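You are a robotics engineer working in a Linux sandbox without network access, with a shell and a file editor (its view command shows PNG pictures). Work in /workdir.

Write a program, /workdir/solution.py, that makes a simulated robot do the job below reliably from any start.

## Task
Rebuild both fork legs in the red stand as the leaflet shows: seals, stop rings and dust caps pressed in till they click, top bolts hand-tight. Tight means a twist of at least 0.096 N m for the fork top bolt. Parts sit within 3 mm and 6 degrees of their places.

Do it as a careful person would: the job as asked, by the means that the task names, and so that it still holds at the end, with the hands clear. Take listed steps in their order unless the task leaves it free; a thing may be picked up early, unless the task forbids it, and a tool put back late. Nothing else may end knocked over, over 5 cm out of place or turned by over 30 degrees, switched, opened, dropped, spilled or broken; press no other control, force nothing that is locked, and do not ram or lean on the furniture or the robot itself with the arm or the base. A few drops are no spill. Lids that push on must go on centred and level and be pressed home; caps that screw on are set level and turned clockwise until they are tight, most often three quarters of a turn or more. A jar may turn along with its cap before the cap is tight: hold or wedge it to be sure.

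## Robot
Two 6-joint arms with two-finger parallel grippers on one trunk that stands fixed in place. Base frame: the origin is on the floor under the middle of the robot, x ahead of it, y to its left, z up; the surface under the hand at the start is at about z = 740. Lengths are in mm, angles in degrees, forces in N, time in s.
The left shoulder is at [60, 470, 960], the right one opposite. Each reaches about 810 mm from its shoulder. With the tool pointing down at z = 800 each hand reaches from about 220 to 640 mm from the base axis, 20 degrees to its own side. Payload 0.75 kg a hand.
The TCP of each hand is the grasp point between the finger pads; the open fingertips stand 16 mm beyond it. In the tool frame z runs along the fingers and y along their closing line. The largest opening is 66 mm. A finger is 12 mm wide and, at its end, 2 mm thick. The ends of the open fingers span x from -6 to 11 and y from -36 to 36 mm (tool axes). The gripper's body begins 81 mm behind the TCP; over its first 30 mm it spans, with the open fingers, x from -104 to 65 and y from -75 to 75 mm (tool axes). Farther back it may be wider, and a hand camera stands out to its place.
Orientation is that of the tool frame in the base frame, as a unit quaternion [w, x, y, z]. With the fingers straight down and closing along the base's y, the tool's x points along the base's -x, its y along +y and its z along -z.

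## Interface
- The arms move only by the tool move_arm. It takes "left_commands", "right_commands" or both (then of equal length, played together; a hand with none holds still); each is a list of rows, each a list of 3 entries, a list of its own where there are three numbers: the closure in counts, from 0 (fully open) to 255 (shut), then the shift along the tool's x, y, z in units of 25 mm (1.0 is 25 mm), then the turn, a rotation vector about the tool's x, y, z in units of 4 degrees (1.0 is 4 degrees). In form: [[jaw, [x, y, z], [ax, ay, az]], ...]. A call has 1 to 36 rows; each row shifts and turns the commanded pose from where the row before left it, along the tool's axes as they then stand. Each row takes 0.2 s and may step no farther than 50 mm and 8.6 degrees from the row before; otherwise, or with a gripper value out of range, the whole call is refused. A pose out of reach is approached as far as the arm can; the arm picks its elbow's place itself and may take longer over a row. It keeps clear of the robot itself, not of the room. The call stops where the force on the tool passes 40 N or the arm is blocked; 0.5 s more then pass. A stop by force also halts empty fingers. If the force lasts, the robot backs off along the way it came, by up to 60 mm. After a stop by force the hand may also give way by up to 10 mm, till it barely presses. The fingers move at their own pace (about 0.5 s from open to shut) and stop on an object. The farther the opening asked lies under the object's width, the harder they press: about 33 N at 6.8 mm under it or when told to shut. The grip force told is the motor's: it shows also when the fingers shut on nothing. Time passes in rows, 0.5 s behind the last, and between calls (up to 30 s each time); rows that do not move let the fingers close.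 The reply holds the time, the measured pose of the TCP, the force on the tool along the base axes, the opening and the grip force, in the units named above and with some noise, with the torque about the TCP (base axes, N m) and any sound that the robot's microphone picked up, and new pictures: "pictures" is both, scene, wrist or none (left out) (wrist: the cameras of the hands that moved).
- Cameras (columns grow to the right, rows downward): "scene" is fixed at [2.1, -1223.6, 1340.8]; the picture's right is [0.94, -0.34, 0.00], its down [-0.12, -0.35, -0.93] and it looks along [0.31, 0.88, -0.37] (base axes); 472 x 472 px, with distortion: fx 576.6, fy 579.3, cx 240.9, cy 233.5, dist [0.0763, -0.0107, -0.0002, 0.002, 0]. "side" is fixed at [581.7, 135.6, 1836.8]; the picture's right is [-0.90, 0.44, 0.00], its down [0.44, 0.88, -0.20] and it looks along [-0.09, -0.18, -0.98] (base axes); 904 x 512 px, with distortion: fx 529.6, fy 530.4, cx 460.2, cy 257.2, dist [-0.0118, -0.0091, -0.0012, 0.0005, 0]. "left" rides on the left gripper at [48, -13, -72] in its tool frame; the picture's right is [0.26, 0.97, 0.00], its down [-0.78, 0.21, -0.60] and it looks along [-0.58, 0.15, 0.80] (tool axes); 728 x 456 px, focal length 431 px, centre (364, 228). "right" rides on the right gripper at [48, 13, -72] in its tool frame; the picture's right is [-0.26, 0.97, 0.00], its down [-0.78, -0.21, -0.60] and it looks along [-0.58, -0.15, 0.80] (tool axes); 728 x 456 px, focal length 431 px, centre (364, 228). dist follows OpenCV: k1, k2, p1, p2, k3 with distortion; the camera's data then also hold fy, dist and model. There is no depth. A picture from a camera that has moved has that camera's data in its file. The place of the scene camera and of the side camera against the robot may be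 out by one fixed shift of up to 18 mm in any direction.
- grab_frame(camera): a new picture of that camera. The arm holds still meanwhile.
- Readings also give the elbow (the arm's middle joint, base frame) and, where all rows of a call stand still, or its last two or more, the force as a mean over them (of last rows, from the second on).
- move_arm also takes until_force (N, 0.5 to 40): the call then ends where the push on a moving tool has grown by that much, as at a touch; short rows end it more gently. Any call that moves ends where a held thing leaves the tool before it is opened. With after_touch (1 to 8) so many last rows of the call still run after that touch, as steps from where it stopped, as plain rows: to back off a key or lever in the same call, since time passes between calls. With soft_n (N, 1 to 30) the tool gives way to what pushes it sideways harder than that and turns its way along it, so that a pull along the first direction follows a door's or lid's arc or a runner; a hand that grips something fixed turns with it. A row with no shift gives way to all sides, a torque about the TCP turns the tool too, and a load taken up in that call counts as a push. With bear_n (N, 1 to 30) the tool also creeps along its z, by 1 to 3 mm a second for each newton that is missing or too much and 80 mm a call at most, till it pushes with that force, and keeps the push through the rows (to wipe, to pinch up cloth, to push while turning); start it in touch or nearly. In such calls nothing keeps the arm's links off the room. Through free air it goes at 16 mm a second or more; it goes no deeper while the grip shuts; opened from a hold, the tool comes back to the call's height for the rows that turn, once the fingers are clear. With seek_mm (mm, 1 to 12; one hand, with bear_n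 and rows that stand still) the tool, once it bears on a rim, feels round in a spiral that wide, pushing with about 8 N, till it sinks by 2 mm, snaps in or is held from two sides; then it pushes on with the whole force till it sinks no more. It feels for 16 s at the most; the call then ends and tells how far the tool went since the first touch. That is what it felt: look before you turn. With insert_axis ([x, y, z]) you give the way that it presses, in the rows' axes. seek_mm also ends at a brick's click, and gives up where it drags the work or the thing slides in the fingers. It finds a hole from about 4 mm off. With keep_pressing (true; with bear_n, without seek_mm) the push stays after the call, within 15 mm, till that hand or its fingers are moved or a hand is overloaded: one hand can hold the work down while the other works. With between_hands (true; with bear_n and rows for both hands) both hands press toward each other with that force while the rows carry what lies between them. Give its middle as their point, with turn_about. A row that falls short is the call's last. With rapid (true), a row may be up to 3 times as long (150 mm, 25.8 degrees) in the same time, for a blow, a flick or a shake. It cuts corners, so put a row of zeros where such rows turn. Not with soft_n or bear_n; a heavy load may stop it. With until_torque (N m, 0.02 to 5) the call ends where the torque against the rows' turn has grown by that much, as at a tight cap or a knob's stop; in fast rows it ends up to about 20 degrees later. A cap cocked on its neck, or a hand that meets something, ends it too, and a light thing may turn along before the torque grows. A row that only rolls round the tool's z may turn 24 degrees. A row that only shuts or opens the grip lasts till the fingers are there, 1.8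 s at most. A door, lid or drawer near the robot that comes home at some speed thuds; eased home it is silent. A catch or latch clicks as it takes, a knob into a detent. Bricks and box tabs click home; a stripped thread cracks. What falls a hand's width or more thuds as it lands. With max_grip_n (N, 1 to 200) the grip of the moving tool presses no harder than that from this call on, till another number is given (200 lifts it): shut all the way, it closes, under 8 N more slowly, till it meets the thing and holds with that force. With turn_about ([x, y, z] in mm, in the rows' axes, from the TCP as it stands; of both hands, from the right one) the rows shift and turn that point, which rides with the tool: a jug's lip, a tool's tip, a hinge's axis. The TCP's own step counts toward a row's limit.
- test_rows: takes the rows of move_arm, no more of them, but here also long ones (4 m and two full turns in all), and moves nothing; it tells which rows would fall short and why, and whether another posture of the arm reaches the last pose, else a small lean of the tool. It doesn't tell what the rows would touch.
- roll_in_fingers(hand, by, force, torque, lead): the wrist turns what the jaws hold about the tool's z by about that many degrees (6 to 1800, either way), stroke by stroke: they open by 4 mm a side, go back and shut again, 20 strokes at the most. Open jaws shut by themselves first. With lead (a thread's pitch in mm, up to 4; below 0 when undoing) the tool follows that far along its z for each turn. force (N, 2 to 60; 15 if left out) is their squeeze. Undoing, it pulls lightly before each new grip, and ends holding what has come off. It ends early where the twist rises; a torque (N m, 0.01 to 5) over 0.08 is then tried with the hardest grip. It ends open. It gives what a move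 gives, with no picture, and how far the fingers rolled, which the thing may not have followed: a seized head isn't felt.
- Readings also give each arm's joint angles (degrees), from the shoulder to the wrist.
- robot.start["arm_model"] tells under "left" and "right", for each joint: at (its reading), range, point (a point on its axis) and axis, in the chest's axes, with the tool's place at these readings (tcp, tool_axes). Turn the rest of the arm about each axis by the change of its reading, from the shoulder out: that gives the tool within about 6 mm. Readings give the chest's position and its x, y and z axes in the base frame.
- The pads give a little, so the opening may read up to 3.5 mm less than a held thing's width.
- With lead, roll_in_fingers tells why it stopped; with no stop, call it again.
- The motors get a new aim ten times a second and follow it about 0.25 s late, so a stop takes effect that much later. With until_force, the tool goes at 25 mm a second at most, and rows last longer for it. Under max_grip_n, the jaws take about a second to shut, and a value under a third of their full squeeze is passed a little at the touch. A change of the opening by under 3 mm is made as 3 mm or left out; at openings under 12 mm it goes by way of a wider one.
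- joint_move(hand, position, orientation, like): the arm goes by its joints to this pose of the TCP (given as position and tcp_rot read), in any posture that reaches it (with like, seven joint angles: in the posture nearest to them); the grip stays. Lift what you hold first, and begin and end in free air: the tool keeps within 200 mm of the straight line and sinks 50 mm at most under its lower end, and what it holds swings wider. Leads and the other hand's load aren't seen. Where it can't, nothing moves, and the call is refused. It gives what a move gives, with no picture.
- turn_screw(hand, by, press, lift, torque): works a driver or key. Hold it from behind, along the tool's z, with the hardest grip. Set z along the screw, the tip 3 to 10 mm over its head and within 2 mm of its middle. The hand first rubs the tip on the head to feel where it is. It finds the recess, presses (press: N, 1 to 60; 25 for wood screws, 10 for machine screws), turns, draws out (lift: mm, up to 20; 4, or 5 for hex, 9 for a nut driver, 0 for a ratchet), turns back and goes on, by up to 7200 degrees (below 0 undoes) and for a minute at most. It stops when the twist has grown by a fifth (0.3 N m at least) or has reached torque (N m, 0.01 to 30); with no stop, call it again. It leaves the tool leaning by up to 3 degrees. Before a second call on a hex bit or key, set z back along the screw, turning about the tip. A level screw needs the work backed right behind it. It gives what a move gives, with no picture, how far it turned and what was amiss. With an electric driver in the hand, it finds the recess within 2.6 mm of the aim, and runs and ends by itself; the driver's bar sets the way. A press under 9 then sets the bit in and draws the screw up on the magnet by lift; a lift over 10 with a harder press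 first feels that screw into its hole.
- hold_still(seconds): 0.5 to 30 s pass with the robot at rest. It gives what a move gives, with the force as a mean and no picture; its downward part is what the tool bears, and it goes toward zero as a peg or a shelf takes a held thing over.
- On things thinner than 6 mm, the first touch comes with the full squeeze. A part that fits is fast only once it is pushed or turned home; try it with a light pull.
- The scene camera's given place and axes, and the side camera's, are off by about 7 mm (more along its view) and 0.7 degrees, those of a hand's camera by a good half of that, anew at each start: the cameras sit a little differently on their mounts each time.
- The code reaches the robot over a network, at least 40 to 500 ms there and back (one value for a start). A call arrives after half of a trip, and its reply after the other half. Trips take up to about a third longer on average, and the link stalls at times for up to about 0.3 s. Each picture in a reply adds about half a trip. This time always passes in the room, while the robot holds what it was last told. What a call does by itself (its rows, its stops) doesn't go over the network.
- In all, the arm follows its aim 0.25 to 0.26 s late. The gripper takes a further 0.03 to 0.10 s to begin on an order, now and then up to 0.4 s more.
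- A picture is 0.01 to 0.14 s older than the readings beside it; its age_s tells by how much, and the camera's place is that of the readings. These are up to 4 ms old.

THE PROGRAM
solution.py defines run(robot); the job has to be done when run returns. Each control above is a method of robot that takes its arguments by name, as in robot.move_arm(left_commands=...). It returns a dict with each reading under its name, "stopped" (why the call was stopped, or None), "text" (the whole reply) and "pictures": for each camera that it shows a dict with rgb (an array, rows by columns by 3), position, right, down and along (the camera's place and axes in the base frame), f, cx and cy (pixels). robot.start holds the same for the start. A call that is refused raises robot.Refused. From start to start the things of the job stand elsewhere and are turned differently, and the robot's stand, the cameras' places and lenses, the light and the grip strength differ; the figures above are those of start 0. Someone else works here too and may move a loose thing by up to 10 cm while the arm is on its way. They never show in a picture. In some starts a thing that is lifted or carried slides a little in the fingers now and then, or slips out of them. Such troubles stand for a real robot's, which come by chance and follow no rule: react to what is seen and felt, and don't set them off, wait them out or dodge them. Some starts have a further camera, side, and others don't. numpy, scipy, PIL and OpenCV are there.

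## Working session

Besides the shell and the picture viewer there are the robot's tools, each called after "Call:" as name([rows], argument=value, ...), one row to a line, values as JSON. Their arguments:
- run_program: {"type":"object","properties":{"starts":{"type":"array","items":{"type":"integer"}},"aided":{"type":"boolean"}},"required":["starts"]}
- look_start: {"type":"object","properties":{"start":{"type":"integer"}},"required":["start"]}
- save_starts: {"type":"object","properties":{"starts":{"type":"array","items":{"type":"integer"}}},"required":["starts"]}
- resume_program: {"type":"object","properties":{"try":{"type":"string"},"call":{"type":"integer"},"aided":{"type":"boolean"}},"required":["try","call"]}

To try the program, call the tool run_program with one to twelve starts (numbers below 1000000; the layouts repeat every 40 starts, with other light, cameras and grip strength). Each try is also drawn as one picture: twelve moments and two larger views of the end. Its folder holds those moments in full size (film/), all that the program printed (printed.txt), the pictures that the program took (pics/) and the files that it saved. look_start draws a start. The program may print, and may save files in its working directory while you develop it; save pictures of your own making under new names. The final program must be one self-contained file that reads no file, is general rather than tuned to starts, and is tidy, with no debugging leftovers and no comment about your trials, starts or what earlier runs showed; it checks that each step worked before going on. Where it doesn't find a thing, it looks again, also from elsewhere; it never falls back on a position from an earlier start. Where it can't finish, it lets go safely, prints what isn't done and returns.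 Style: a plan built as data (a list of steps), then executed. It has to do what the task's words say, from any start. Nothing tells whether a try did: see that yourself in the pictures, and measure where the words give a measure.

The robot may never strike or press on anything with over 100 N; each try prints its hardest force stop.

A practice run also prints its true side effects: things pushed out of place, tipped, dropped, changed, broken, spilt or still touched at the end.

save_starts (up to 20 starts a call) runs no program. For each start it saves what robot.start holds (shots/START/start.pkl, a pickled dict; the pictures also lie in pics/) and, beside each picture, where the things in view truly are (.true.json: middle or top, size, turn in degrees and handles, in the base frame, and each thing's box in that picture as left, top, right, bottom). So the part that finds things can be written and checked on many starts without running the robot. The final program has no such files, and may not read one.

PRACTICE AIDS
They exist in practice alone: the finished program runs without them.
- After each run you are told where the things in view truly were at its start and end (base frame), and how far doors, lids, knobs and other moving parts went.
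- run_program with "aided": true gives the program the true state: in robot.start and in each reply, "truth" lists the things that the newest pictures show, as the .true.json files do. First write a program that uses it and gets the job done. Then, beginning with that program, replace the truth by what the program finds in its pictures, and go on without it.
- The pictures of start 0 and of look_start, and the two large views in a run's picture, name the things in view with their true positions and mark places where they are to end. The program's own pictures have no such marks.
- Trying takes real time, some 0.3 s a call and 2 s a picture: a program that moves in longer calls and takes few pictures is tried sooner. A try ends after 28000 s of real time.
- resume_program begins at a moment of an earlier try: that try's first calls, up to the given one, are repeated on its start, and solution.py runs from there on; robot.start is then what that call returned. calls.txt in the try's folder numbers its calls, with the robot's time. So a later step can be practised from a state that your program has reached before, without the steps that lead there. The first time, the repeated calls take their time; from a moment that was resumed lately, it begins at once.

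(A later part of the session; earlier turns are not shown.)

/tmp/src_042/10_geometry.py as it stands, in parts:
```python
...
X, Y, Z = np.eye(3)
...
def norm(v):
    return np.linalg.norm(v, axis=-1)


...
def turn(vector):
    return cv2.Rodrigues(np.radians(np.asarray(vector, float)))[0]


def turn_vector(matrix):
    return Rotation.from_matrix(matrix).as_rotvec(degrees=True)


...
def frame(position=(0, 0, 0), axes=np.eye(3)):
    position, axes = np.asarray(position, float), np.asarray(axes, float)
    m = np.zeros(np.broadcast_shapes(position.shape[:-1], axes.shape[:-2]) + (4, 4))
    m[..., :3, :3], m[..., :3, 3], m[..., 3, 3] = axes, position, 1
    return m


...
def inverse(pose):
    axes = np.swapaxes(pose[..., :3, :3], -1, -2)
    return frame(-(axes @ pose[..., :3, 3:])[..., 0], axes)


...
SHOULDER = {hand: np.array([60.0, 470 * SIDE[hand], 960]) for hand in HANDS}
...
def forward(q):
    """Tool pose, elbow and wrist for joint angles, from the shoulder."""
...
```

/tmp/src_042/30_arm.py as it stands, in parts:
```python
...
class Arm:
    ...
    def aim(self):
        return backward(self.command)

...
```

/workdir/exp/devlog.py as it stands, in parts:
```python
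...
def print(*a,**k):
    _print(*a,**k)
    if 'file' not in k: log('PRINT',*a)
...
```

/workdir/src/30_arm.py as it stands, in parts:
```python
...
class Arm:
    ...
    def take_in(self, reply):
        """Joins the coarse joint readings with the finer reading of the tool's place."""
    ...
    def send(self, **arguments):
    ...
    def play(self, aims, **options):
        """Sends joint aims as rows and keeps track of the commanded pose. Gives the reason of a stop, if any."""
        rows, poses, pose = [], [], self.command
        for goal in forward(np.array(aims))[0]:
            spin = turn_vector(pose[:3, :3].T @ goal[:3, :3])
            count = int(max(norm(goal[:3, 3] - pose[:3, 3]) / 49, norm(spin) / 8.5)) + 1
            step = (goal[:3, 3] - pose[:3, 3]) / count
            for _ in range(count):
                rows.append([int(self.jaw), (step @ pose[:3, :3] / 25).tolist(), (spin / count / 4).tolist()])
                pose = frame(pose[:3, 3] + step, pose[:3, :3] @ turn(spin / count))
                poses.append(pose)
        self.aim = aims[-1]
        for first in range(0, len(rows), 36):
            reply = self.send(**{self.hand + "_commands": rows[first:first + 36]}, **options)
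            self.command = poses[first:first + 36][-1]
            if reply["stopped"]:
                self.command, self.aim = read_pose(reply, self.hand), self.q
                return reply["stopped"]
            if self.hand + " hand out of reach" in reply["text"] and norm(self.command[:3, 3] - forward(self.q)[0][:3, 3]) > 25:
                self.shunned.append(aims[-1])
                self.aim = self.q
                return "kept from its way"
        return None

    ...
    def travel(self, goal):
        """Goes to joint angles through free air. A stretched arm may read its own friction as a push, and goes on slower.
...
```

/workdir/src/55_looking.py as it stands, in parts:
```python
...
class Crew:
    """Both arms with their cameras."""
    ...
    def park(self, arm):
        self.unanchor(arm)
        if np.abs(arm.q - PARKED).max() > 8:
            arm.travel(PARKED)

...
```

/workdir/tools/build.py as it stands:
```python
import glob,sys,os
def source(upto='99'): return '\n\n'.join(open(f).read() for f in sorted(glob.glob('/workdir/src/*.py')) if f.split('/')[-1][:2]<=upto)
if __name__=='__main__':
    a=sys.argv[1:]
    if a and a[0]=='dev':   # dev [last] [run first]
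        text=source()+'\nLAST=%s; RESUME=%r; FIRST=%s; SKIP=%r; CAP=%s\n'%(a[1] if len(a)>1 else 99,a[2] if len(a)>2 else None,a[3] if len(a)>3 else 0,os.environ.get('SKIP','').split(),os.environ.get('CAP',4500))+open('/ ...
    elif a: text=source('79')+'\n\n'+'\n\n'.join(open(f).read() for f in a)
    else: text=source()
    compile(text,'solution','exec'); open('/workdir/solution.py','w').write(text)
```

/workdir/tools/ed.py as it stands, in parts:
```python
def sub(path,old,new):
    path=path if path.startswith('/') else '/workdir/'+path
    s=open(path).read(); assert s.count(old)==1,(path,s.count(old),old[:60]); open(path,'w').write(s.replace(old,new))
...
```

```bash
cd /workdir; cat runs/047_start6/log.txt
```

```text
[[  -0.885    -0.2825    0.3702  314.7   ]
 [  -0.4645    0.5925   -0.6582 -268.    ]
 [  -0.0334   -0.7544   -0.6556  177.9   ]
 [   0.        0.        0.        1.    ]]
0 shift [ 0.0001 -0.0002 -0.    ] turn [ 0.0003 -0.0002  0.    ]
0.0015 shift [-0.0001  0.0004 -0.0001] turn [-0.0004  0.0001  0.0031]
0.0025 shift [ 0.0002 -0.0003  0.0038] turn [ 0.0003 -0.0004  0.0021]
0.0035 shift [-0.0001 -0.0002  0.0042] turn [0.0002 0.0002 0.0033]
0.0055 shift [0.0002 0.0003 0.0042] turn [-0.0006  0.0001  0.0045]
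0.0065 shift [-0.0005 -0.0003  0.0078] turn [ 0.0007 -0.0003  0.0078]
0.009 shift [0.0003 0.0001 0.0079] turn [-0.0001 -0.0001  0.01  ]
0.011 shift [0.0001 0.0001 0.0116] turn [-0.0003  0.0007  0.01  ]
0.013 shift [-0.0002 -0.0005  0.0123] turn [ 0.0008 -0.0007  0.0122]
0.015 shift [0.0003 0.0002 0.0157] turn [-0.0005  0.0005  0.0158]
0.0175 shift [-0.0006  0.0002  0.0165] turn [ 0.     -0.0005  0.0164]
0.0215 shift [ 0.0002 -0.0001  0.0203] turn [-0.0002  0.0002  0.0225]
0.0257 shift [0.0001 0.0004 0.023 ] turn [-0.0001  0.0003  0.0253]
0.029 shift [-0.     -0.0003  0.0284] turn [ 0.0002 -0.0004  0.0297]
[[  -0.8881   -0.2691    0.3726  308.1   ]
 [  -0.4574    0.5976   -0.6586 -256.8   ]
 [  -0.0455   -0.7553   -0.6538  189.7   ]
 [   0.        0.        0.        1.    ]]
```

```bash
cd /workdir; cp -r src /tmp/src_044; cat tools/ed.py; python3 - <<'EOF'
import sys; sys.path.insert(0,'tools')
from ed import *
sub('src/30_arm.py','''        """Sends joint aims as rows and keeps track of the commanded pose. Gives the reason of a stop, if any."""
        rows, poses, pose = [], [], self.command
        for goal in forward(np.array(aims))[0]:
            spin = turn_vector(pose[:3, :3].T @ goal[:3, :3])
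            count = int(max(norm(goal[:3, 3] - pose[:3, 3]) / 49, norm(spin) / 8.5)) + 1
            step = (goal[:3, 3] - pose[:3, 3]) / count
            for _ in range(count):
                rows.append([int(self.jaw), (step @ pose[:3, :3] / 25).tolist(), (spin / count / 4).tolist()])
                pose = frame(pose[:3, 3] + step, pose[:3, :3] @ turn(spin / count))
                poses.append(pose)
''','''        """Sends joint aims as rows and keeps track of the commanded pose. Gives the reason of a stop, if any.

        The robot takes shifts to a tenth of a mm and turns to a hundredth of a degree, so the rows are rounded likewise.
        """
        rows, poses, pose = [], [], self.command
        for goal in forward(np.array(aims))[0]:
            way = inverse(pose) @ goal
            for left in range(int(max(norm(way[:3, 3]) / 49, norm(turn_vector(way[:3, :3])) / 8.5)) + 1, 0, -1):
                way = inverse(pose) @ goal
                step, spin = np.round(way[:3, 3] / left, 1), np.round(turn_vector(way[:3, :3]) / left, 2)
                rows.append([int(self.jaw), (step / 25).tolist(), (spin / 4).tolist()])
                pose = pose @ frame(step, turn(spin))
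                poses.append(pose)
''')
EOF
cat > exp/e23.py <<'EOF'
np.set_printoptions(precision=2,suppress=True,linewidth=200)
def run(robot):
    c=Crew(robot); a=c.arms['left']; out=open('log.txt','w')
    def show(tag):
        print(tag,'q',a.q,'aim-q',a.aim-a.q,'F',a.force,file=out,flush=True)
    c.park(a.other)
    for q in ([-35,22,48,-15,55,-100],[-35,10,85,-15,55,-100]):
        a.travel(np.array(q,float)); show('arrived')
        for s in (1,-1):
            for k in range(3):
                a.play(list(np.linspace(a.aim,a.aim+[0,0,0.4*s,0,0,0],11)[1:])); show('tiny %d'%s)
        a.play([a.aim+[0,0,0.25,0,0,0]]); show('mid')
        base=a.aim.copy()
        for k in range(8):
            s=1-2*(k%2)
            a.play([base+[0,1.3*s,0,0,0,0]]*3+[base]); show('jerk %d'%s)
        for k in range(8):
            s=1-2*(k%2)
            a.play([base+[0,1.3*s*f,0,0,0,0] for f in (.15,.3,.45,.6,.75,.9,1,1,1,.8,.6,.4,.2,0)]); show('soft %d'%s)
        for k in range(8):
            s=1-2*(k%2)
            a.play([base+[0,1.3*s,0,0,0,0]]*3); show('stay %d'%s)
        for k in range(8):
            s=1-2*(k%2)
            a.play([base+[0,0,0,0,0,2*s]]*3); show('roll %d'%s)
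EOF
python3 tools/build.py exp/e23.py
```

```text
def sub(path,old,new):
    path=path if path.startswith('/') else '/workdir/'+path
    s=open(path).read(); assert s.count(old)==1,(path,s.count(old),old[:60]); open(path,'w').write(s.replace(old,new))
def between(path,first,last,new):
    path=path if path.startswith('/') else '/workdir/'+path
    s=open(path).read(); a=s.index(first); b=len(s) if last is None else s.index(last,a+1); open(path,'w').write(s[:a]+new+s[b:])
```

Call:
run_program(starts=[6])

```text
start 6: the program ran to its end; ended at 184 s after 81 calls; force stops 0; side effects: none; picture: runs/048_start6/film.png
truly, at the start (base frame, mm): backing washer middle [427.0, 135.0, 764.0], turned -90.0 degrees; chrome fork tube middle [664.0, 225.0, 768.0], turned 0.0 degrees; damper rod middle [494.0, 180.0, 761.0], turned 0.0 degrees; short fork spring middle [604.0, 200.0, 764.0], turned 0.0 degrees; spring spacer middle [497.0, 341.0, 762.0], turned -119.0 degrees; backing washer middle [427.0, -135.0, 764.0], turned -90.0 degrees; chrome fork tube middle [664.0, -225.0, 768.0], turned -180.0 degrees; damper rod middle [494.0, -180.0, 761.0], turned 180.0 degrees; short fork spring middle [604.0, -200.0, 764.0], turned -180.0 degrees; spring spacer middle [611.0, -335.0, 762.0], turned 165.0 degrees; fork oil seal middle [392.0, 98.0, 754.0], turned -30.0 degrees; wire stop ring middle [427.0, 270.0, 764.0], turned -90.0 degrees; fork dust cap middle [412.0, 353.0, 757.0], turned 37.0 degrees; fork top bolt middle [524.0, 276.0, 761.0], turned -14.0 degrees; fork oil seal middle [512.0, -352.0, 754.0], turned 16.0 degrees; wire stop ring middle [427.0, -270.0, 764.0], turned -90.0 degrees
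truly, at the end (base frame, mm): backing washer middle [427.0, 135.0, 764.0], turned -90.0 degrees; chrome fork tube middle [664.0, 225.0, 768.0], turned 0.0 degrees; damper rod middle [494.0, 180.0, 761.0], turned 0.0 degrees; short fork spring middle [604.0, 200.0, 764.0], turned 0.0 degrees; spring spacer middle [497.0, 341.0, 762.0], turned -119.0 degrees; backing washer middle [427.0, -135.0, 764.0], turned -90.0 degrees; chrome fork tube middle [664.0, -225.0, 768.0], turned -180.0 degrees; damper rod middle [494.0, -180.0, 761.0], turned 180.0 degrees; short fork spring middle [604.0, -200.0, 764.0], turned -180.0 degrees; spring spacer middle [611.0, -335.0, 762.0], turned 165.0 degrees; fork oil seal middle [392.0, 98.0, 754.0], turned -30.0 degrees; wire stop ring middle [427.0, 270.0, 764.0], turned -90.0 degrees; fork dust cap middle [412.0, 353.0, 757.0], turned 37.0 degrees; fork top bolt middle [524.0, 276.0, 761.0], turned -14.0 degrees; fork oil seal middle [512.0, -352.0, 754.0], turned 16.0 degrees; wire stop ring middle [427.0, -270.0, 764.0], turned -90.0 degrees
```

```bash
cd /workdir; cat runs/048_start6/log.txt
```

```text
arrived q [-34.78  22.21  47.35 -15.39  55.48 -99.84] aim-q [-0.22 -0.61  0.45  0.39 -0.63 -0.16] F [-11.8   7.2 -10.3]
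tiny 1 q [-34.79  22.24  47.6  -15.5   55.23 -99.81] aim-q [-0.21 -0.64  0.6   0.5  -0.38 -0.19] F [10.  -7.1  9.8]
tiny 1 q [-34.77  22.25  48.44 -15.42  55.01 -99.85] aim-q [-0.23 -0.65  0.16  0.42 -0.16 -0.15] F [ 7.9 -5.9  7.2]
tiny 1 q [-34.79  22.22  48.66 -15.43  55.3  -99.86] aim-q [-0.21 -0.62  0.34  0.43 -0.45 -0.14] F [-5.6  2.5 -6.8]
tiny -1 q [-34.77  22.19  48.58 -15.3   55.18 -99.93] aim-q [-0.23 -0.59  0.02  0.3  -0.33 -0.07] F [ 2.8 -2.6  2. ]
tiny -1 q [-34.79  22.18  48.22 -15.27  55.32 -99.92] aim-q [-0.21 -0.58 -0.02  0.27 -0.47 -0.08] F [ 1.3 -2.5  0.5]
tiny -1 q [-34.79  22.17  47.36 -15.26  55.47 -99.95] aim-q [-0.21 -0.57  0.44  0.26 -0.62 -0.05] F [-12.1   7.4 -11.3]
mid q [-34.74  22.19  47.55 -15.31  55.34 -99.93] aim-q [-0.26 -0.59  0.5   0.31 -0.49 -0.07] F [10.7 -7.6  9.3]
jerk 1 q [-34.79  22.38  47.46 -15.36  55.57 -99.95] aim-q [-0.21 -0.78  0.59  0.36 -0.72 -0.05] F [-12.3   8.1 -11.6]
jerk -1 q [-34.78  22.07  48.06 -15.3   55.12 -99.94] aim-q [-0.22 -0.47 -0.01  0.3  -0.27 -0.06] F [-2.6  2.6 -4.6]
jerk 1 q [-34.71  22.26  48.05 -15.53  55.24 -99.95] aim-q [-0.29 -0.66  0.    0.53 -0.39 -0.05] F [ 5.3 -4.1  3.6]
jerk -1 q [-34.71  22.19  47.94 -15.57  55.03 -99.78] aim-q [-0.29 -0.59  0.11  0.57 -0.18 -0.22] F [11.4 -8.9  9.8]
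jerk 1 q [-34.72  22.69  48.05 -15.42  55.1  -99.74] aim-q [-0.28 -1.09  0.    0.42 -0.25 -0.26] F [ 7.  -3.7  2.2]
jerk -1 q [-34.71  22.01  48.41 -15.56  54.84 -99.79] aim-q [-0.29 -0.41 -0.36  0.56  0.01 -0.21] F [ 3.2 -3.8  1.5]
jerk 1 q [-34.75  22.53  48.01 -15.25  55.26 -99.99] aim-q [-0.25 -0.93  0.04  0.25 -0.41 -0.01] F [ 0.8 -0.1 -3.7]
jerk -1 q [ -34.77   21.83   48.12  -15.38   55.   -100.04] aim-q [-0.23 -0.23 -0.07  0.38 -0.15  0.04] F [ 8.9 -6.2  8.6]
soft 1 q [ -34.83   22.22   47.98  -15.01   55.   -100.26] aim-q [-0.17 -0.62  0.07  0.01 -0.15  0.26] F [14.2 -8.9 10.6]
soft -1 q [-34.71  22.06  47.55 -15.48  55.54 -99.67] aim-q [-0.29 -0.46  0.5   0.48 -0.69 -0.33] F [-12.9   8.4 -11.9]
soft 1 q [ -34.72   22.59   47.93  -15.43   55.17 -100.02] aim-q [-0.28 -0.99  0.12  0.43 -0.32  0.02] F [ 16.2 -10.1  10.6]
soft -1 q [ -34.76   21.82   47.9   -15.09   55.13 -100.08] aim-q [-0.24 -0.22  0.15  0.09 -0.28  0.08] F [-6.1  5.2 -5.5]
soft 1 q [ -34.78   22.84   47.56  -15.17   55.46 -100.03] aim-q [-0.22 -1.24  0.49  0.17 -0.61  0.03] F [-1.8  0.2 -5.1]
soft -1 q [ -34.76   22.25   47.76  -15.27   55.24 -100.  ] aim-q [-0.24 -0.65  0.29  0.27 -0.39  0.  ] F [-9.2  6.1 -9.3]
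soft 1 q [ -34.77   22.27   47.72  -15.16   55.12 -100.13] aim-q [-0.23 -0.67  0.33  0.16 -0.27  0.13] F [13.3 -6.6 10.8]
soft -1 q [-34.77  21.92  48.01 -15.65  55.12 -99.7 ] aim-q [-0.23 -0.32  0.04  0.65 -0.27 -0.3 ] F [-12.9   8.7 -11.7]
stay 1 q [-34.77  22.5   48.02 -15.56  55.12 -99.66] aim-q [-0.23  0.4   0.03  0.56 -0.27 -0.34] F [-3.8  2.7  0. ]
stay -1 q [-34.79  22.47  47.62 -15.49  55.42 -99.82] aim-q [-0.21 -2.17  0.43  0.49 -0.57 -0.18] F [ 2.5 -1.3 -7.2]
stay 1 q [-34.79  22.43  47.93 -15.53  55.16 -99.84] aim-q [-0.21  0.47  0.12  0.53 -0.31 -0.16] F [-5.1  4.2 -0.5]
stay -1 q [-34.78  21.98  48.02 -15.5   55.18 -99.83] aim-q [-0.22 -1.68  0.03  0.5  -0.33 -0.17] F [12.  -8.2  2.8]
stay 1 q [-34.82  22.2   48.33 -15.51  54.85 -99.84] aim-q [-0.18  0.7  -0.28  0.51 -0.   -0.16] F [-0.3  1.2  3.1]
stay -1 q [-34.81  21.56  48.73 -15.5   54.72 -99.89] aim-q [-0.19 -1.26 -0.68  0.5   0.13 -0.11] F [ 17.7 -11.5   8.9]
stay 1 q [-34.88  21.81  48.83 -15.23  54.6  -99.9 ] aim-q [-0.12  1.09 -0.78  0.23  0.25 -0.1 ] F [1.6 0.8 6.6]
stay -1 q [-34.86  21.78  48.75 -15.42  54.84 -99.93] aim-q [-0.14 -1.48 -0.7   0.42  0.01 -0.07] F [ 6.4 -5.1 -0.4]
roll 1 q [-34.85  21.76  48.74 -15.35  54.74 -97.89] aim-q [-0.15 -0.16 -0.69  0.35  0.11 -0.11] F [ 9.1 -5.2  7.3]
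roll -1 q [ -34.81   21.76   48.32  -15.41   55.17 -101.72] aim-q [-0.19 -0.16 -0.27  0.41 -0.32 -0.28] F [-7.3  4.1 -5.1]
roll 1 q [-34.8   21.74  48.36 -15.49  54.94 -98.02] aim-q [-0.2  -0.14 -0.31  0.49 -0.09  0.02] F [-3.5  3.3 -3.2]
roll -1 q [ -34.79   21.73   48.34  -15.52   54.93 -101.51] aim-q [-0.21 -0.13 -0.29  0.52 -0.08 -0.49] F [-12.2   8.5 -11.1]
roll 1 q [-34.81  21.77  48.07 -15.49  55.09 -98.04] aim-q [-0.19 -0.17 -0.02  0.49 -0.24  0.04] F [-1.4 -0.4  0.4]
roll -1 q [ -34.82   21.77   48.07  -15.36   55.08 -101.53] aim-q [-0.18 -0.17 -0.02  0.36 -0.23 -0.47] F [-3.3  1.2 -1.5]
roll 1 q [-34.79  21.77  48.09 -15.47  55.01 -97.93] aim-q [-0.21 -0.17 -0.04  0.47 -0.16 -0.07] F [ 6.  -2.5  5.5]
roll -1 q [ -34.78   21.77   48.09  -15.4    55.02 -101.63] aim-q [-0.22 -0.17 -0.04  0.4  -0.17 -0.37] F [-8.2  6.1 -5.5]
arrived q [-34.96  10.03  84.99 -15.39  54.83 -99.81] aim-q [-0.08 -0.47 -0.06  0.47 -0.08 -0.22] F [ 7.5 -5.8  3.5]
tiny 1 q [-34.98   9.98  85.36 -15.27  54.73 -99.85] aim-q [-0.07 -0.42 -0.03  0.34  0.03 -0.18] F [ 9.2 -6.8  4.3]
tiny 1 q [-34.96   9.96  85.61 -15.45  54.7  -99.8 ] aim-q [-0.09 -0.4   0.12  0.53  0.05 -0.24] F [ 3.5 -3.6  0.8]
tiny 1 q [-34.95   9.97  86.14 -15.47  54.81 -99.73] aim-q [-0.1  -0.41 -0.01  0.55 -0.06 -0.3 ] F [ 5.  -3.7  2.5]
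tiny -1 q [-34.96   9.94  85.95 -15.29  55.06 -99.76] aim-q [-0.08 -0.39 -0.22  0.37 -0.31 -0.27] F [-7.   5.1 -6.4]
tiny -1 q [-34.94   9.91  85.74 -15.11  54.83 -99.93] aim-q [-0.11 -0.35 -0.41  0.19 -0.08 -0.11] F [-4.4  3.7 -5.3]
tiny -1 q [ -34.95    9.89   85.24  -15.07   54.8  -100.  ] aim-q [-0.1  -0.33 -0.31  0.15 -0.05 -0.03] F [-7.4  4.6 -6.8]
mid q [ -34.95    9.89   85.24  -15.07   54.8  -100.  ] aim-q [-0.1  -0.33 -0.06  0.15 -0.05 -0.03] F [ 8.2 -6.   4.9]
jerk 1 q [ -34.98   10.28   85.36  -15.11   54.65 -100.12] aim-q [-0.07 -0.72 -0.18  0.19  0.1   0.09] F [ 1.  -0.2 -3.7]
jerk -1 q [ -35.02    9.61   85.38  -15.06   54.65 -100.11] aim-q [-0.03 -0.05 -0.2   0.14  0.1   0.08] F [-4.7  4.4 -3.4]
jerk 1 q [ -35.06   10.35   85.36  -15.17   54.74 -100.2 ] aim-q [ 0.01 -0.79 -0.18  0.25  0.01  0.16] F [ 2.9 -2.5 -2.5]
jerk -1 q [ -35.09    9.75   85.31  -14.97   54.91 -100.19] aim-q [ 0.04 -0.2  -0.13  0.05 -0.16  0.16] F [-5.2  3.  -4.7]
jerk 1 q [-34.9   10.31  85.25 -15.39  55.04 -99.95] aim-q [-0.14 -0.75 -0.07  0.47 -0.28 -0.08] F [-3.7  1.2 -6.3]
jerk -1 q [-34.88   9.74  85.25 -15.51  55.   -99.84] aim-q [-0.17 -0.18 -0.07  0.59 -0.25 -0.19] F [ 1.7 -0.7  1.1]
jerk 1 q [-34.9   10.34  85.18 -15.18  55.05 -99.81] aim-q [-0.14 -0.79 -0.    0.25 -0.3  -0.22] F [ 7.2 -4.6  1.7]
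jerk -1 q [-34.89   9.59  85.24 -15.26  54.85 -99.8 ] aim-q [-0.15 -0.03 -0.06  0.34 -0.09 -0.23] F [ 7.4 -4.3  5. ]
soft 1 q [ -35.02   10.25   85.3   -15.07   54.85 -100.05] aim-q [-0.03 -0.69 -0.12  0.15 -0.1   0.02] F [ 9.6 -6.6  2.7]
soft -1 q [-34.99   9.61  85.27 -15.17  54.94 -99.92] aim-q [-0.05 -0.05 -0.09  0.24 -0.19 -0.11] F [-5.7  3.5 -3.6]
soft 1 q [-34.95  10.21  85.36 -15.2   54.77 -99.82] aim-q [-0.09 -0.65 -0.18  0.28 -0.02 -0.21] F [10.  -7.2  4.4]
soft -1 q [-34.96   9.72  85.32 -15.11  54.79 -99.95] aim-q [-0.09 -0.16 -0.14  0.19 -0.03 -0.08] F [0.3 0.5 0. ]
soft 1 q [-35.01  10.47  85.17 -15.11  55.16 -99.95] aim-q [-0.03 -0.92  0.01  0.19 -0.4  -0.09] F [-3.7  1.9 -5.2]
soft -1 q [-34.91   9.75  85.17 -15.38  54.91 -99.69] aim-q [-0.13 -0.19  0.01  0.46 -0.15 -0.34] F [ 1.4 -0.3  1.5]
soft 1 q [-34.93  10.39  85.17 -15.4   54.9  -99.72] aim-q [-0.11 -0.83  0.01  0.47 -0.15 -0.31] F [ 3.2 -2.6 -1. ]
soft -1 q [-34.89   9.73  85.23 -15.33  54.92 -99.64] aim-q [-0.16 -0.18 -0.05  0.41 -0.16 -0.39] F [-0.1 -0.5 -1.7]
stay 1 q [-34.91  10.48  85.24 -15.26  54.89 -99.72] aim-q [-0.13  0.38 -0.06  0.34 -0.14 -0.31] F [-8.1  7.1 -2.8]
stay -1 q [-34.93   9.83  85.22 -15.24  54.91 -99.68] aim-q [-0.12 -1.57 -0.04  0.32 -0.16 -0.35] F [ 8.2 -4.7 -2.4]
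stay 1 q [-34.94  10.66  85.12 -15.28  54.94 -99.71] aim-q [-0.1   0.2   0.06  0.36 -0.18 -0.32] F [-8.8  7.2 -3.6]
stay -1 q [-34.92  10.1   85.07 -15.27  54.93 -99.72] aim-q [-0.13 -1.84  0.11  0.35 -0.18 -0.32] F [ 2.2 -3.3 -6.8]
stay 1 q [-34.92  10.33  85.23 -15.51  54.5  -99.55] aim-q [-0.13  0.52 -0.05  0.59  0.25 -0.48] F [ 0.5 -2.   6.7]
stay -1 q [-34.92   9.85  85.22 -15.28  54.74 -99.61] aim-q [-0.12 -1.6  -0.04  0.36  0.02 -0.42] F [ 7.4 -6.4 -3.7]
stay 1 q [-34.93  10.26  85.29 -15.25  54.78 -99.6 ] aim-q [-0.12  0.6  -0.11  0.33 -0.02 -0.43] F [-4.7  4.5  0.8]
stay -1 q [-34.93   9.7   85.24 -15.44  54.93 -99.65] aim-q [-0.11 -1.44 -0.06  0.52 -0.18 -0.38] F [ 8.3 -6.  -3. ]
roll 1 q [-34.94   9.68  85.25 -15.41  54.95 -97.86] aim-q [-0.11 -0.12 -0.07  0.49 -0.2  -0.18] F [ 1.9 -1.7  2. ]
roll -1 q [ -34.92    9.68   85.29  -15.36   54.77 -101.54] aim-q [-0.13 -0.12 -0.11  0.44 -0.01 -0.49] F [ 2.2 -2.9  2.1]
roll 1 q [-34.92   9.68  85.27 -15.06  54.96 -98.06] aim-q [-0.13 -0.12 -0.09  0.14 -0.2   0.03] F [-5.4  2.  -3.7]
roll -1 q [ -34.95    9.67   85.26  -15.16   54.94 -101.93] aim-q [-0.09 -0.11 -0.08  0.23 -0.18 -0.1 ] F [1.4 0.3 1.5]
roll 1 q [-34.98   9.63  85.31 -15.13  54.77 -98.34] aim-q [-0.06 -0.07 -0.13  0.21 -0.02  0.31] F [ 0.5 -0.5  0.7]
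roll -1 q [ -34.98    9.64   85.3   -15.21   54.75 -101.83] aim-q [-0.07 -0.08 -0.12  0.28 -0.   -0.2 ] F [ 5.9 -2.6  4.9]
roll 1 q [-34.99   9.61  85.37 -15.15  54.81 -98.11] aim-q [-0.06 -0.05 -0.19  0.23 -0.06  0.07] F [ 3.5 -1.9  3. ]
roll -1 q [ -34.99    9.61   85.36  -15.09   54.82 -101.72] aim-q [-0.05 -0.05 -0.18  0.17 -0.07 -0.31] F [-4.5  2.6 -2.5]
```

```bash
cd /workdir; cat > exp/e26.py <<'EOF'
np.set_printoptions(precision=2,suppress=True,linewidth=200)
def run(robot):
    c=Crew(robot); a=c.arms['left']; out=open('log.txt','w')
    def show(tag,r):
        print(tag,'t %.1f'%r['time_s'],'q',a.q,'F',a.force,'T',r['left_torque'],file=out,flush=True)
    c.park(a.other)
    a.travel(np.array([-35,22,48,-15,55,-100],float))
    def series(tag,row,n=8,rows=1,tail=0):
        for k in range(n):
            s=1-2*(k%2); v=np.array(row)*s
            show(tag,a.send(left_commands=[[0,(v[:3]/25).tolist(),(v[3:]/4).tolist()]]*rows+[[0,[0,0,0],[0,0,0]]]*tail))
    series('x0.1',[.1,0,0,0,0,0])
    series('rz.01',[0,0,0,0,0,.01])
    series('x1',[1,0,0,0,0,0])
    series('x4',[4,0,0,0,0,0])
    series('rz.3',[0,0,0,0,0,.3])
    series('rz3',[0,0,0,0,0,3])
    series('rz3tail',[0,0,0,0,0,3],tail=4)
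    series('rz.3x10',[0,0,0,0,0,.3],rows=10)
    base=a.aim.copy()
    for k in range(10):
        s=1-2*(k%2); p=forward(base+[0,0,0,0,0,2*s])[0]; x,y,z,w=Rotation.from_matrix(p[:3,:3]).as_quat()
        try:
            r=robot.joint_move(hand='left',position=(p[:3,3]+SHOULDER['left']).tolist(),orientation=[w,x,y,z]); a.take_in(r); show('joint',r)
        except robot.Refused as e: print(e,file=out)
    print(r['text'],file=out)
EOF
python3 tools/build.py exp/e26.py
```

```text
(no output)
```

Call:
run_program(starts=[6])

```text
start 6: the program ran to its end; ended at 111 s after 76 calls; force stops 0; side effects: none; picture: runs/049_start6/film.png
truly, at the start (base frame, mm): backing washer middle [427.0, 135.0, 764.0], turned -90.0 degrees; chrome fork tube middle [664.0, 225.0, 768.0], turned 0.0 degrees; damper rod middle [494.0, 180.0, 761.0], turned 0.0 degrees; short fork spring middle [604.0, 200.0, 764.0], turned 0.0 degrees; spring spacer middle [497.0, 341.0, 762.0], turned -119.0 degrees; backing washer middle [427.0, -135.0, 764.0], turned -90.0 degrees; chrome fork tube middle [664.0, -225.0, 768.0], turned -180.0 degrees; damper rod middle [494.0, -180.0, 761.0], turned 180.0 degrees; short fork spring middle [604.0, -200.0, 764.0], turned -180.0 degrees; spring spacer middle [611.0, -335.0, 762.0], turned 165.0 degrees; fork oil seal middle [392.0, 98.0, 754.0], turned -30.0 degrees; wire stop ring middle [427.0, 270.0, 764.0], turned -90.0 degrees; fork dust cap middle [412.0, 353.0, 757.0], turned 37.0 degrees; fork top bolt middle [524.0, 276.0, 761.0], turned -14.0 degrees; fork oil seal middle [512.0, -352.0, 754.0], turned 16.0 degrees; wire stop ring middle [427.0, -270.0, 764.0], turned -90.0 degrees
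truly, at the end (base frame, mm): backing washer middle [427.0, 135.0, 764.0], turned -90.0 degrees; chrome fork tube middle [664.0, 225.0, 768.0], turned 0.0 degrees; damper rod middle [494.0, 180.0, 761.0], turned 0.0 degrees; short fork spring middle [604.0, 200.0, 764.0], turned 0.0 degrees; spring spacer middle [497.0, 341.0, 762.0], turned -119.0 degrees; backing washer middle [427.0, -135.0, 764.0], turned -90.0 degrees; chrome fork tube middle [664.0, -225.0, 768.0], turned -180.0 degrees; damper rod middle [494.0, -180.0, 761.0], turned 180.0 degrees; short fork spring middle [604.0, -200.0, 764.0], turned -180.0 degrees; spring spacer middle [611.0, -335.0, 762.0], turned 165.0 degrees; fork oil seal middle [392.0, 98.0, 754.0], turned -30.0 degrees; wire stop ring middle [427.0, 270.0, 764.0], turned -90.0 degrees; fork dust cap middle [412.0, 353.0, 757.0], turned 37.0 degrees; fork top bolt middle [524.0, 276.0, 761.0], turned -14.0 degrees; fork oil seal middle [512.0, -352.0, 754.0], turned 16.0 degrees; wire stop ring middle [427.0, -270.0, 764.0], turned -90.0 degrees
```

```bash
cd /workdir; cat runs/049_start6/log.txt
```

```text
x0.1 t 12.8 q [-34.79  22.26  47.04 -15.38  55.68 -99.8 ] F [-12.6   8.9 -11.2] T [-0.23, -0.31, 0.08]
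x0.1 t 13.8 q [-34.79  22.25  47.05 -15.36  55.63 -99.82] F [ 3.4 -2.4  2.7] T [0.16, 0.06, 0.0]
x0.1 t 14.9 q [-34.79  22.25  47.04 -15.36  55.63 -99.82] F [-8.6  5.  -7.8] T [-0.15, -0.29, 0.08]
x0.1 t 15.9 q [-34.79  22.24  47.03 -15.36  55.63 -99.82] F [-6.3  3.8 -6.9] T [-0.15, -0.24, 0.08]
x0.1 t 16.9 q [-34.79  22.24  47.02 -15.36  55.63 -99.82] F [-6.4  3.2 -6. ] T [-0.14, -0.2, 0.07]
x0.1 t 18.0 q [-34.77  22.23  47.   -15.36  55.7  -99.82] F [-0.2 -0.1 -0.5] T [0.02, -0.07, 0.01]
x0.1 t 19.0 q [-34.77  22.23  47.   -15.36  55.7  -99.82] F [-0.3  0.3  0.4] T [0.04, -0.08, 0.01]
x0.1 t 20.1 q [-34.77  22.23  47.   -15.36  55.7  -99.82] F [-0.5  0.2 -0.5] T [0.05, -0.05, -0.01]
rz.01 t 21.1 q [-34.77  22.23  47.   -15.36  55.7  -99.82] F [-0.2 -0.1  1. ] T [0.07, -0.06, 0.02]
rz.01 t 22.2 q [-34.77  22.23  47.   -15.36  55.7  -99.82] F [-0.7  0.1  0.3] T [0.01, -0.07, 0.0]
rz.01 t 23.4 q [-34.76  22.23  47.   -15.36  55.69 -99.82] F [-1.3  0.5 -0.4] T [0.03, -0.07, 0.01]
rz.01 t 24.4 q [-34.76  22.23  47.   -15.36  55.69 -99.82] F [-0.1  0.4  0.5] T [0.03, -0.06, 0.03]
rz.01 t 25.5 q [-34.76  22.23  47.   -15.36  55.69 -99.82] F [-0.1 -0.4 -1.2] T [0.08, -0.02, 0.03]
rz.01 t 26.5 q [-34.76  22.23  47.   -15.36  55.69 -99.82] F [-0.7  0.2  0. ] T [0.04, -0.01, 0.0]
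rz.01 t 27.6 q [-34.76  22.23  47.   -15.36  55.69 -99.82] F [ 0.1  0.2 -0.6] T [0.04, -0.03, 0.0]
rz.01 t 28.6 q [-34.76  22.23  47.   -15.36  55.69 -99.82] F [0.  0.2 1.2] T [0.05, -0.05, -0.03]
x1 t 29.7 q [-34.76  22.24  46.99 -15.38  55.71 -99.93] F [ 8.2 -4.6  6.8] T [0.09, 0.16, -0.11]
x1 t 30.7 q [-34.77  22.21  47.05 -15.38  55.68 -99.93] F [ 7.1 -3.8  6. ] T [0.11, 0.19, -0.07]
x1 t 31.7 q [-34.77  22.22  47.06 -15.38  55.68 -99.93] F [ 9.6 -5.2  8.6] T [0.15, 0.23, -0.11]
x1 t 32.8 q [-34.76  22.22  47.07 -15.43  55.69 -99.93] F [ 1.8 -1.8  1.6] T [0.1, 0.11, -0.01]
x1 t 33.8 q [-34.76  22.22  47.07 -15.43  55.69 -99.93] F [10.8 -5.5  9.2] T [0.21, 0.28, -0.11]
x1 t 34.9 q [-34.78  22.23  47.11 -15.43  55.63 -99.94] F [ 3.8 -2.7  3.4] T [0.16, 0.12, -0.01]
x1 t 35.9 q [-34.79  22.22  47.11 -15.38  55.62 -99.93] F [-11.7   9.  -11.7] T [-0.22, -0.22, 0.02]
x1 t 36.9 q [-34.79  22.24  47.05 -15.38  55.66 -99.93] F [ 3.1 -2.7  2.5] T [0.15, 0.12, -0.01]
x4 t 38.0 q [ -35.12   22.25   46.56  -14.98   55.83 -100.4 ] F [-13.9   9.8 -11.2] T [-0.27, -0.25, 0.01]
x4 t 39.1 q [ -34.94   22.24   46.9   -15.25   55.79 -100.12] F [10.5 -7.6  9.9] T [0.37, 0.29, -0.07]
x4 t 40.1 q [ -35.07   22.22   46.98  -15.05   55.79 -100.3 ] F [-1.2  2.1 -2.8] T [-0.03, 0.08, -0.07]
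x4 t 41.1 q [ -35.02   22.22   46.97  -15.17   55.76 -100.21] F [ 1.7 -1.3  2. ] T [0.28, 0.15, -0.01]
x4 t 42.2 q [ -35.14   22.23   46.96  -14.97   55.77 -100.4 ] F [-2.1  1.9 -2.4] T [0.03, 0.08, -0.11]
x4 t 43.3 q [ -34.99   22.23   46.95  -15.17   55.75 -100.21] F [ 6.9 -5.3  7.3] T [0.23, 0.2, -0.03]
x4 t 44.3 q [ -35.07   22.23   46.96  -15.05   55.78 -100.31] F [-1.8  2.3 -1.4] T [-0.03, 0.07, -0.06]
x4 t 45.3 q [ -34.86   22.23   47.04  -15.34   55.72 -100.01] F [ 9.4 -7.9  9.4] T [0.29, 0.21, -0.04]
rz.3 t 46.4 q [-34.83  22.25  47.26 -15.36  55.44 -99.8 ] F [11.1 -8.   9.2] T [0.24, 0.33, -0.14]
rz.3 t 47.4 q [-34.78  22.23  47.81 -15.62  55.13 -99.73] F [12.5 -9.7 10.2] T [0.32, 0.25, -0.05]
rz.3 t 48.4 q [-34.8   22.21  47.98 -15.47  54.96 -99.71] F [ 3.  -2.4  0.3] T [-0.03, 0.1, -0.06]
rz.3 t 49.5 q [-34.81  22.2   47.53 -15.45  55.34 -99.81] F [-11.4   7.4 -10.6] T [-0.17, -0.34, 0.15]
rz.3 t 50.5 q [-34.8   22.23  47.45 -15.3   55.26 -99.83] F [ 5.  -3.6  3.9] T [0.15, 0.42, -0.11]
rz.3 t 51.6 q [-34.8   22.21  47.46 -15.41  55.26 -99.83] F [-6.2  3.8 -5.8] T [0.08, -0.12, 0.05]
rz.3 t 52.6 q [-34.8   22.18  47.6  -15.39  55.22 -99.82] F [11.5 -9.1 10.9] T [0.36, 0.26, -0.06]
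rz.3 t 53.7 q [-34.8   22.17  47.66 -15.39  55.18 -99.82] F [-5.1  3.9 -5.6] T [-0.02, -0.09, 0.04]
rz3 t 54.7 q [-34.8   22.18  47.57 -15.49  55.21 -97.2 ] F [-9.5  5.8 -9.5] T [-0.2, -0.21, 0.08]
rz3 t 56.0 q [-34.79  22.16  47.37 -15.37  55.37 -99.98] F [ 1.2 -1.2  2.5] T [0.26, 0.17, 0.03]
rz3 t 57.0 q [-34.79  22.16  47.37 -15.41  55.38 -97.42] F [ 1.3 -1.2  0.7] T [0.17, 0.09, 0.02]
rz3 t 58.1 q [-34.78  22.17  47.36 -15.36  55.3  -99.79] F [-0.7  0.4 -2. ] T [-0.05, -0.13, 0.04]
rz3 t 59.1 q [-34.77  22.17  47.37 -15.42  55.25 -97.25] F [ 0.1 -0.9  0.7] T [0.15, 0.1, 0.07]
rz3 t 60.2 q [-34.78  22.17  47.38 -15.3   55.26 -99.93] F [ 5.4 -3.7  4. ] T [-0.01, 0.06, -0.06]
rz3 t 61.2 q [-34.77  22.18  47.78 -15.39  55.06 -97.24] F [12.5 -8.9 10.1] T [0.35, 0.25, -0.04]
rz3 t 62.5 q [-34.78  22.16  47.84 -15.28  54.93 -99.72] F [11.4 -7.3  7.7] T [0.17, 0.11, -0.04]
rz3tail t 64.3 q [-34.82  22.16  47.83 -15.29  54.96 -97.38] F [ 1.  -0.8 -1.5] T [-0.2, -0.12, 0.05]
rz3tail t 66.1 q [-34.81  22.14  47.82 -15.5   55.02 -99.97] F [-6.3  5.  -7. ] T [-0.24, -0.31, 0.06]
rz3tail t 68.0 q [-34.82  22.14  47.45 -15.38  55.22 -97.43] F [-11.    8.2 -11.4] T [-0.19, -0.32, 0.14]
rz3tail t 69.8 q [ -34.81   22.15   47.44  -15.29   55.14 -100.05] F [ 1.1 -0.9  1.1] T [0.1, -0.15, 0.06]
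rz3tail t 71.7 q [-34.82  22.16  47.62 -15.35  55.04 -97.29] F [11.3 -7.5  9.9] T [0.36, 0.24, -0.07]
rz3tail t 73.5 q [ -34.82   22.14   47.65  -15.32   55.07 -100.05] F [-5.   3.4 -6.2] T [-0.29, -0.26, 0.04]
rz3tail t 75.4 q [-34.82  22.14  47.63 -15.37  55.12 -97.46] F [ 3.4 -2.1  1.4] T [0.02, 0.04, 0.05]
rz3tail t 77.2 q [ -34.81   22.1    47.64  -15.6    55.15 -100.03] F [-8.2  6.4 -9.4] T [-0.32, -0.22, 0.02]
rz.3x10 t 80.1 q [-34.81  22.11  47.56 -15.49  55.09 -97.42] F [-2.5  2.2 -1.8] T [-0.13, -0.21, 0.07]
rz.3x10 t 83.0 q [-34.78  22.15  47.28 -15.5   55.4  -99.54] F [ 8.2 -4.7  7. ] T [0.21, 0.33, -0.14]
rz.3x10 t 85.8 q [-34.78  22.11  47.54 -15.48  55.15 -97.22] F [ 6.3 -2.9  3.3] T [-0.11, 0.03, 0.04]
rz.3x10 t 88.7 q [-34.78  22.09  47.65 -15.29  55.17 -99.95] F [-9.7  5.3 -8.9] T [-0.11, -0.31, 0.16]
rz.3x10 t 91.5 q [-34.76  22.09  47.67 -15.38  55.15 -97.12] F [-5.1  3.  -6.5] T [-0.33, -0.22, 0.08]
rz.3x10 t 94.4 q [-34.77  22.08  47.44 -15.29  55.52 -99.85] F [-9.2  6.7 -9.1] T [-0.05, -0.22, 0.08]
rz.3x10 t 97.2 q [-34.81  22.08  47.93 -15.31  54.83 -97.44] F [13.2 -7.9 10.2] T [0.18, 0.43, -0.09]
rz.3x10 t 100.1 q [ -34.84   22.05   47.37  -15.06   55.39 -100.18] F [-11.2   6.9 -10.3] T [-0.29, -0.28, 0.01]
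joint t 101.2 q [-34.89  22.1   47.54 -15.04  55.34 -98.62] F [ 3.  -1.3  7.2] T [0.18, 0.38, -0.11]
joint t 102.3 q [ -34.92   22.12   48.19  -15.04   55.23 -101.45] F [-17.9  12.  -12. ] T [-0.12, -0.36, 0.1]
joint t 103.4 q [-34.91  22.18  48.02 -15.29  54.99 -97.98] F [ 5.5 -2.9  8. ] T [0.33, 0.28, -0.04]
joint t 104.5 q [ -34.92   22.2    48.02  -15.05   55.03 -101.8 ] F [0.6 0.9 3. ] T [0.16, 0.21, -0.1]
joint t 105.6 q [-34.92  22.27  47.81 -14.9   55.46 -98.52] F [-17.6  12.5 -13.8] T [-0.35, -0.22, 0.06]
joint t 106.7 q [ -34.94   22.26   47.92  -14.99   55.23 -101.71] F [0.4 0.4 3. ] T [0.16, 0.22, -0.09]
joint t 107.8 q [-34.96  22.24  47.97 -14.78  55.29 -98.35] F [-4.7  3.6 -1.8] T [0.08, 0.22, -0.04]
joint t 108.9 q [ -34.97   22.25   47.97  -14.8    55.29 -102.14] F [-10.9   7.   -7.1] T [-0.12, -0.16, 0.01]
joint t 110.0 q [-34.95  22.28  47.94 -15.26  55.24 -98.21] F [-11.    7.4  -7.2] T [-0.23, -0.23, 0.12]
joint t 111.1 q [ -34.96   22.29   47.97  -15.09   55.08 -101.54] F [ 0.4 -0.2  2.6] T [0.12, 0.13, -0.06]
time_s: 111.1
left_position: [537.6, 84.1, 1205.9]
left_tcp_rot: [0.048, -0.498, 0.726, -0.471]
left_contact_force: [0.4, -0.2, 2.6]
left_torque: [0.12, 0.13, -0.06]
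left_finger_gap: 66.0
left_grasp_force: 0.1
left_joint angles: [35.0, 22.4, 0.0, 47.9, 15.1, 55.0, 101.5]
left_elbow: [199.0, 372.9, 1215.0]
right_position: [381.7, -473.7, 1197.4]
right_tcp_rot: [0.304, 0.004, 0.953, 0.007]
right_contact_force: [0.1, 0.1, -0.7]
right_torque: [0.04, 0.01, 0.03]
right_finger_gap: 66.0
right_grasp_force: 0.0
right_joint angles: [-1.7, -25.5, 0.0, 95.3, 1.7, 74.9, -1.3]
right_elbow: [-15.0, -468.0, 1256.0]
chest position: [-0.1, -0.0, 960.0]
chest axes: [[1.0, 0.0, 0.0], [0.0, 1.0, 0.0], [0.0, 0.0, 1.0]]
```

```bash
cd /workdir; cat > exp/e26.py <<'EOF'
np.set_printoptions(precision=2,suppress=True,linewidth=200)
def run(robot):
    c=Crew(robot); a=c.arms['left']; out=open('log.txt','w')
    c.park(a.other)
    a.travel(np.array([-35,22,42,-15,55,-100],float))
    def series(tag,row,n=8,rows=1,tail=0,alt=True):
        Q=[];F=[];P=[]
        for k in range(n):
            s=1-2*(k%2)*alt; v=np.array(row)*s
            a.send(left_commands=[[0,(v[:3]/25).tolist(),(v[3:]/4).tolist()]]*rows+[[0,[0,0,0],[0,0,0]]]*tail); Q.append(a.q); F.append(a.force[0]); P.append(a.pose[:3,3])
        Q=np.array(Q); P=np.array(P)
        print(tag,'\n q2',Q[:,1],'\n q3',Q[:,2],'\n q4',Q[:,3],'\n q5',Q[:,4],'\n q6',Q[:,5],'\n F',np.array(F),'\n P sd',P[2::2].std(0),P[3::2].std(0),file=out,flush=True)
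    series('rz.01x30',[0,0,0,0,0,.01],rows=30,n=6,alt=False)
    series('rz.03x10',[0,0,0,0,0,.03],rows=10)
    series('rz.06x5',[0,0,0,0,0,.06],rows=5)
    series('rz.1x3',[0,0,0,0,0,.1],rows=3)
    series('rz.06',[0,0,0,0,0,.06])
    series('rz.15',[0,0,0,0,0,.15])
    series('rz.3',[0,0,0,0,0,.3])
    down=np.round(-Z@a.pose[:3,:3]*8,1)
    series('down8x4',np.r_[down,0,0,0],rows=4,n=12)
    series('down8x4 +rz',np.r_[down,0,0,.3],rows=4,n=12)
EOF
python3 tools/build.py exp/e26.py
```

```text
(no output)
```

Call:
run_program(starts=[6])

```text
start 6: the program ran to its end; ended at 168 s after 80 calls; force stops 0; side effects: none; picture: runs/050_start6/film.png
truly, at the start (base frame, mm): backing washer middle [427.0, 135.0, 764.0], turned -90.0 degrees; chrome fork tube middle [664.0, 225.0, 768.0], turned 0.0 degrees; damper rod middle [494.0, 180.0, 761.0], turned 0.0 degrees; short fork spring middle [604.0, 200.0, 764.0], turned 0.0 degrees; spring spacer middle [497.0, 341.0, 762.0], turned -119.0 degrees; backing washer middle [427.0, -135.0, 764.0], turned -90.0 degrees; chrome fork tube middle [664.0, -225.0, 768.0], turned -180.0 degrees; damper rod middle [494.0, -180.0, 761.0], turned 180.0 degrees; short fork spring middle [604.0, -200.0, 764.0], turned -180.0 degrees; spring spacer middle [611.0, -335.0, 762.0], turned 165.0 degrees; fork oil seal middle [392.0, 98.0, 754.0], turned -30.0 degrees; wire stop ring middle [427.0, 270.0, 764.0], turned -90.0 degrees; fork dust cap middle [412.0, 353.0, 757.0], turned 37.0 degrees; fork top bolt middle [524.0, 276.0, 761.0], turned -14.0 degrees; fork oil seal middle [512.0, -352.0, 754.0], turned 16.0 degrees; wire stop ring middle [427.0, -270.0, 764.0], turned -90.0 degrees
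truly, at the end (base frame, mm): backing washer middle [427.0, 135.0, 764.0], turned -90.0 degrees; chrome fork tube middle [664.0, 225.0, 768.0], turned 0.0 degrees; damper rod middle [494.0, 180.0, 761.0], turned 0.0 degrees; short fork spring middle [604.0, 200.0, 764.0], turned 0.0 degrees; spring spacer middle [497.0, 341.0, 762.0], turned -119.0 degrees; backing washer middle [427.0, -135.0, 764.0], turned -90.0 degrees; chrome fork tube middle [664.0, -225.0, 768.0], turned -180.0 degrees; damper rod middle [494.0, -180.0, 761.0], turned 180.0 degrees; short fork spring middle [604.0, -200.0, 764.0], turned -180.0 degrees; spring spacer middle [611.0, -335.0, 762.0], turned 165.0 degrees; fork oil seal middle [392.0, 98.0, 754.0], turned -30.0 degrees; wire stop ring middle [427.0, 270.0, 764.0], turned -90.0 degrees; fork dust cap middle [412.0, 353.0, 757.0], turned 37.0 degrees; fork top bolt middle [524.0, 276.0, 761.0], turned -14.0 degrees; fork oil seal middle [512.0, -352.0, 754.0], turned 16.0 degrees; wire stop ring middle [427.0, -270.0, 764.0], turned -90.0 degrees
```

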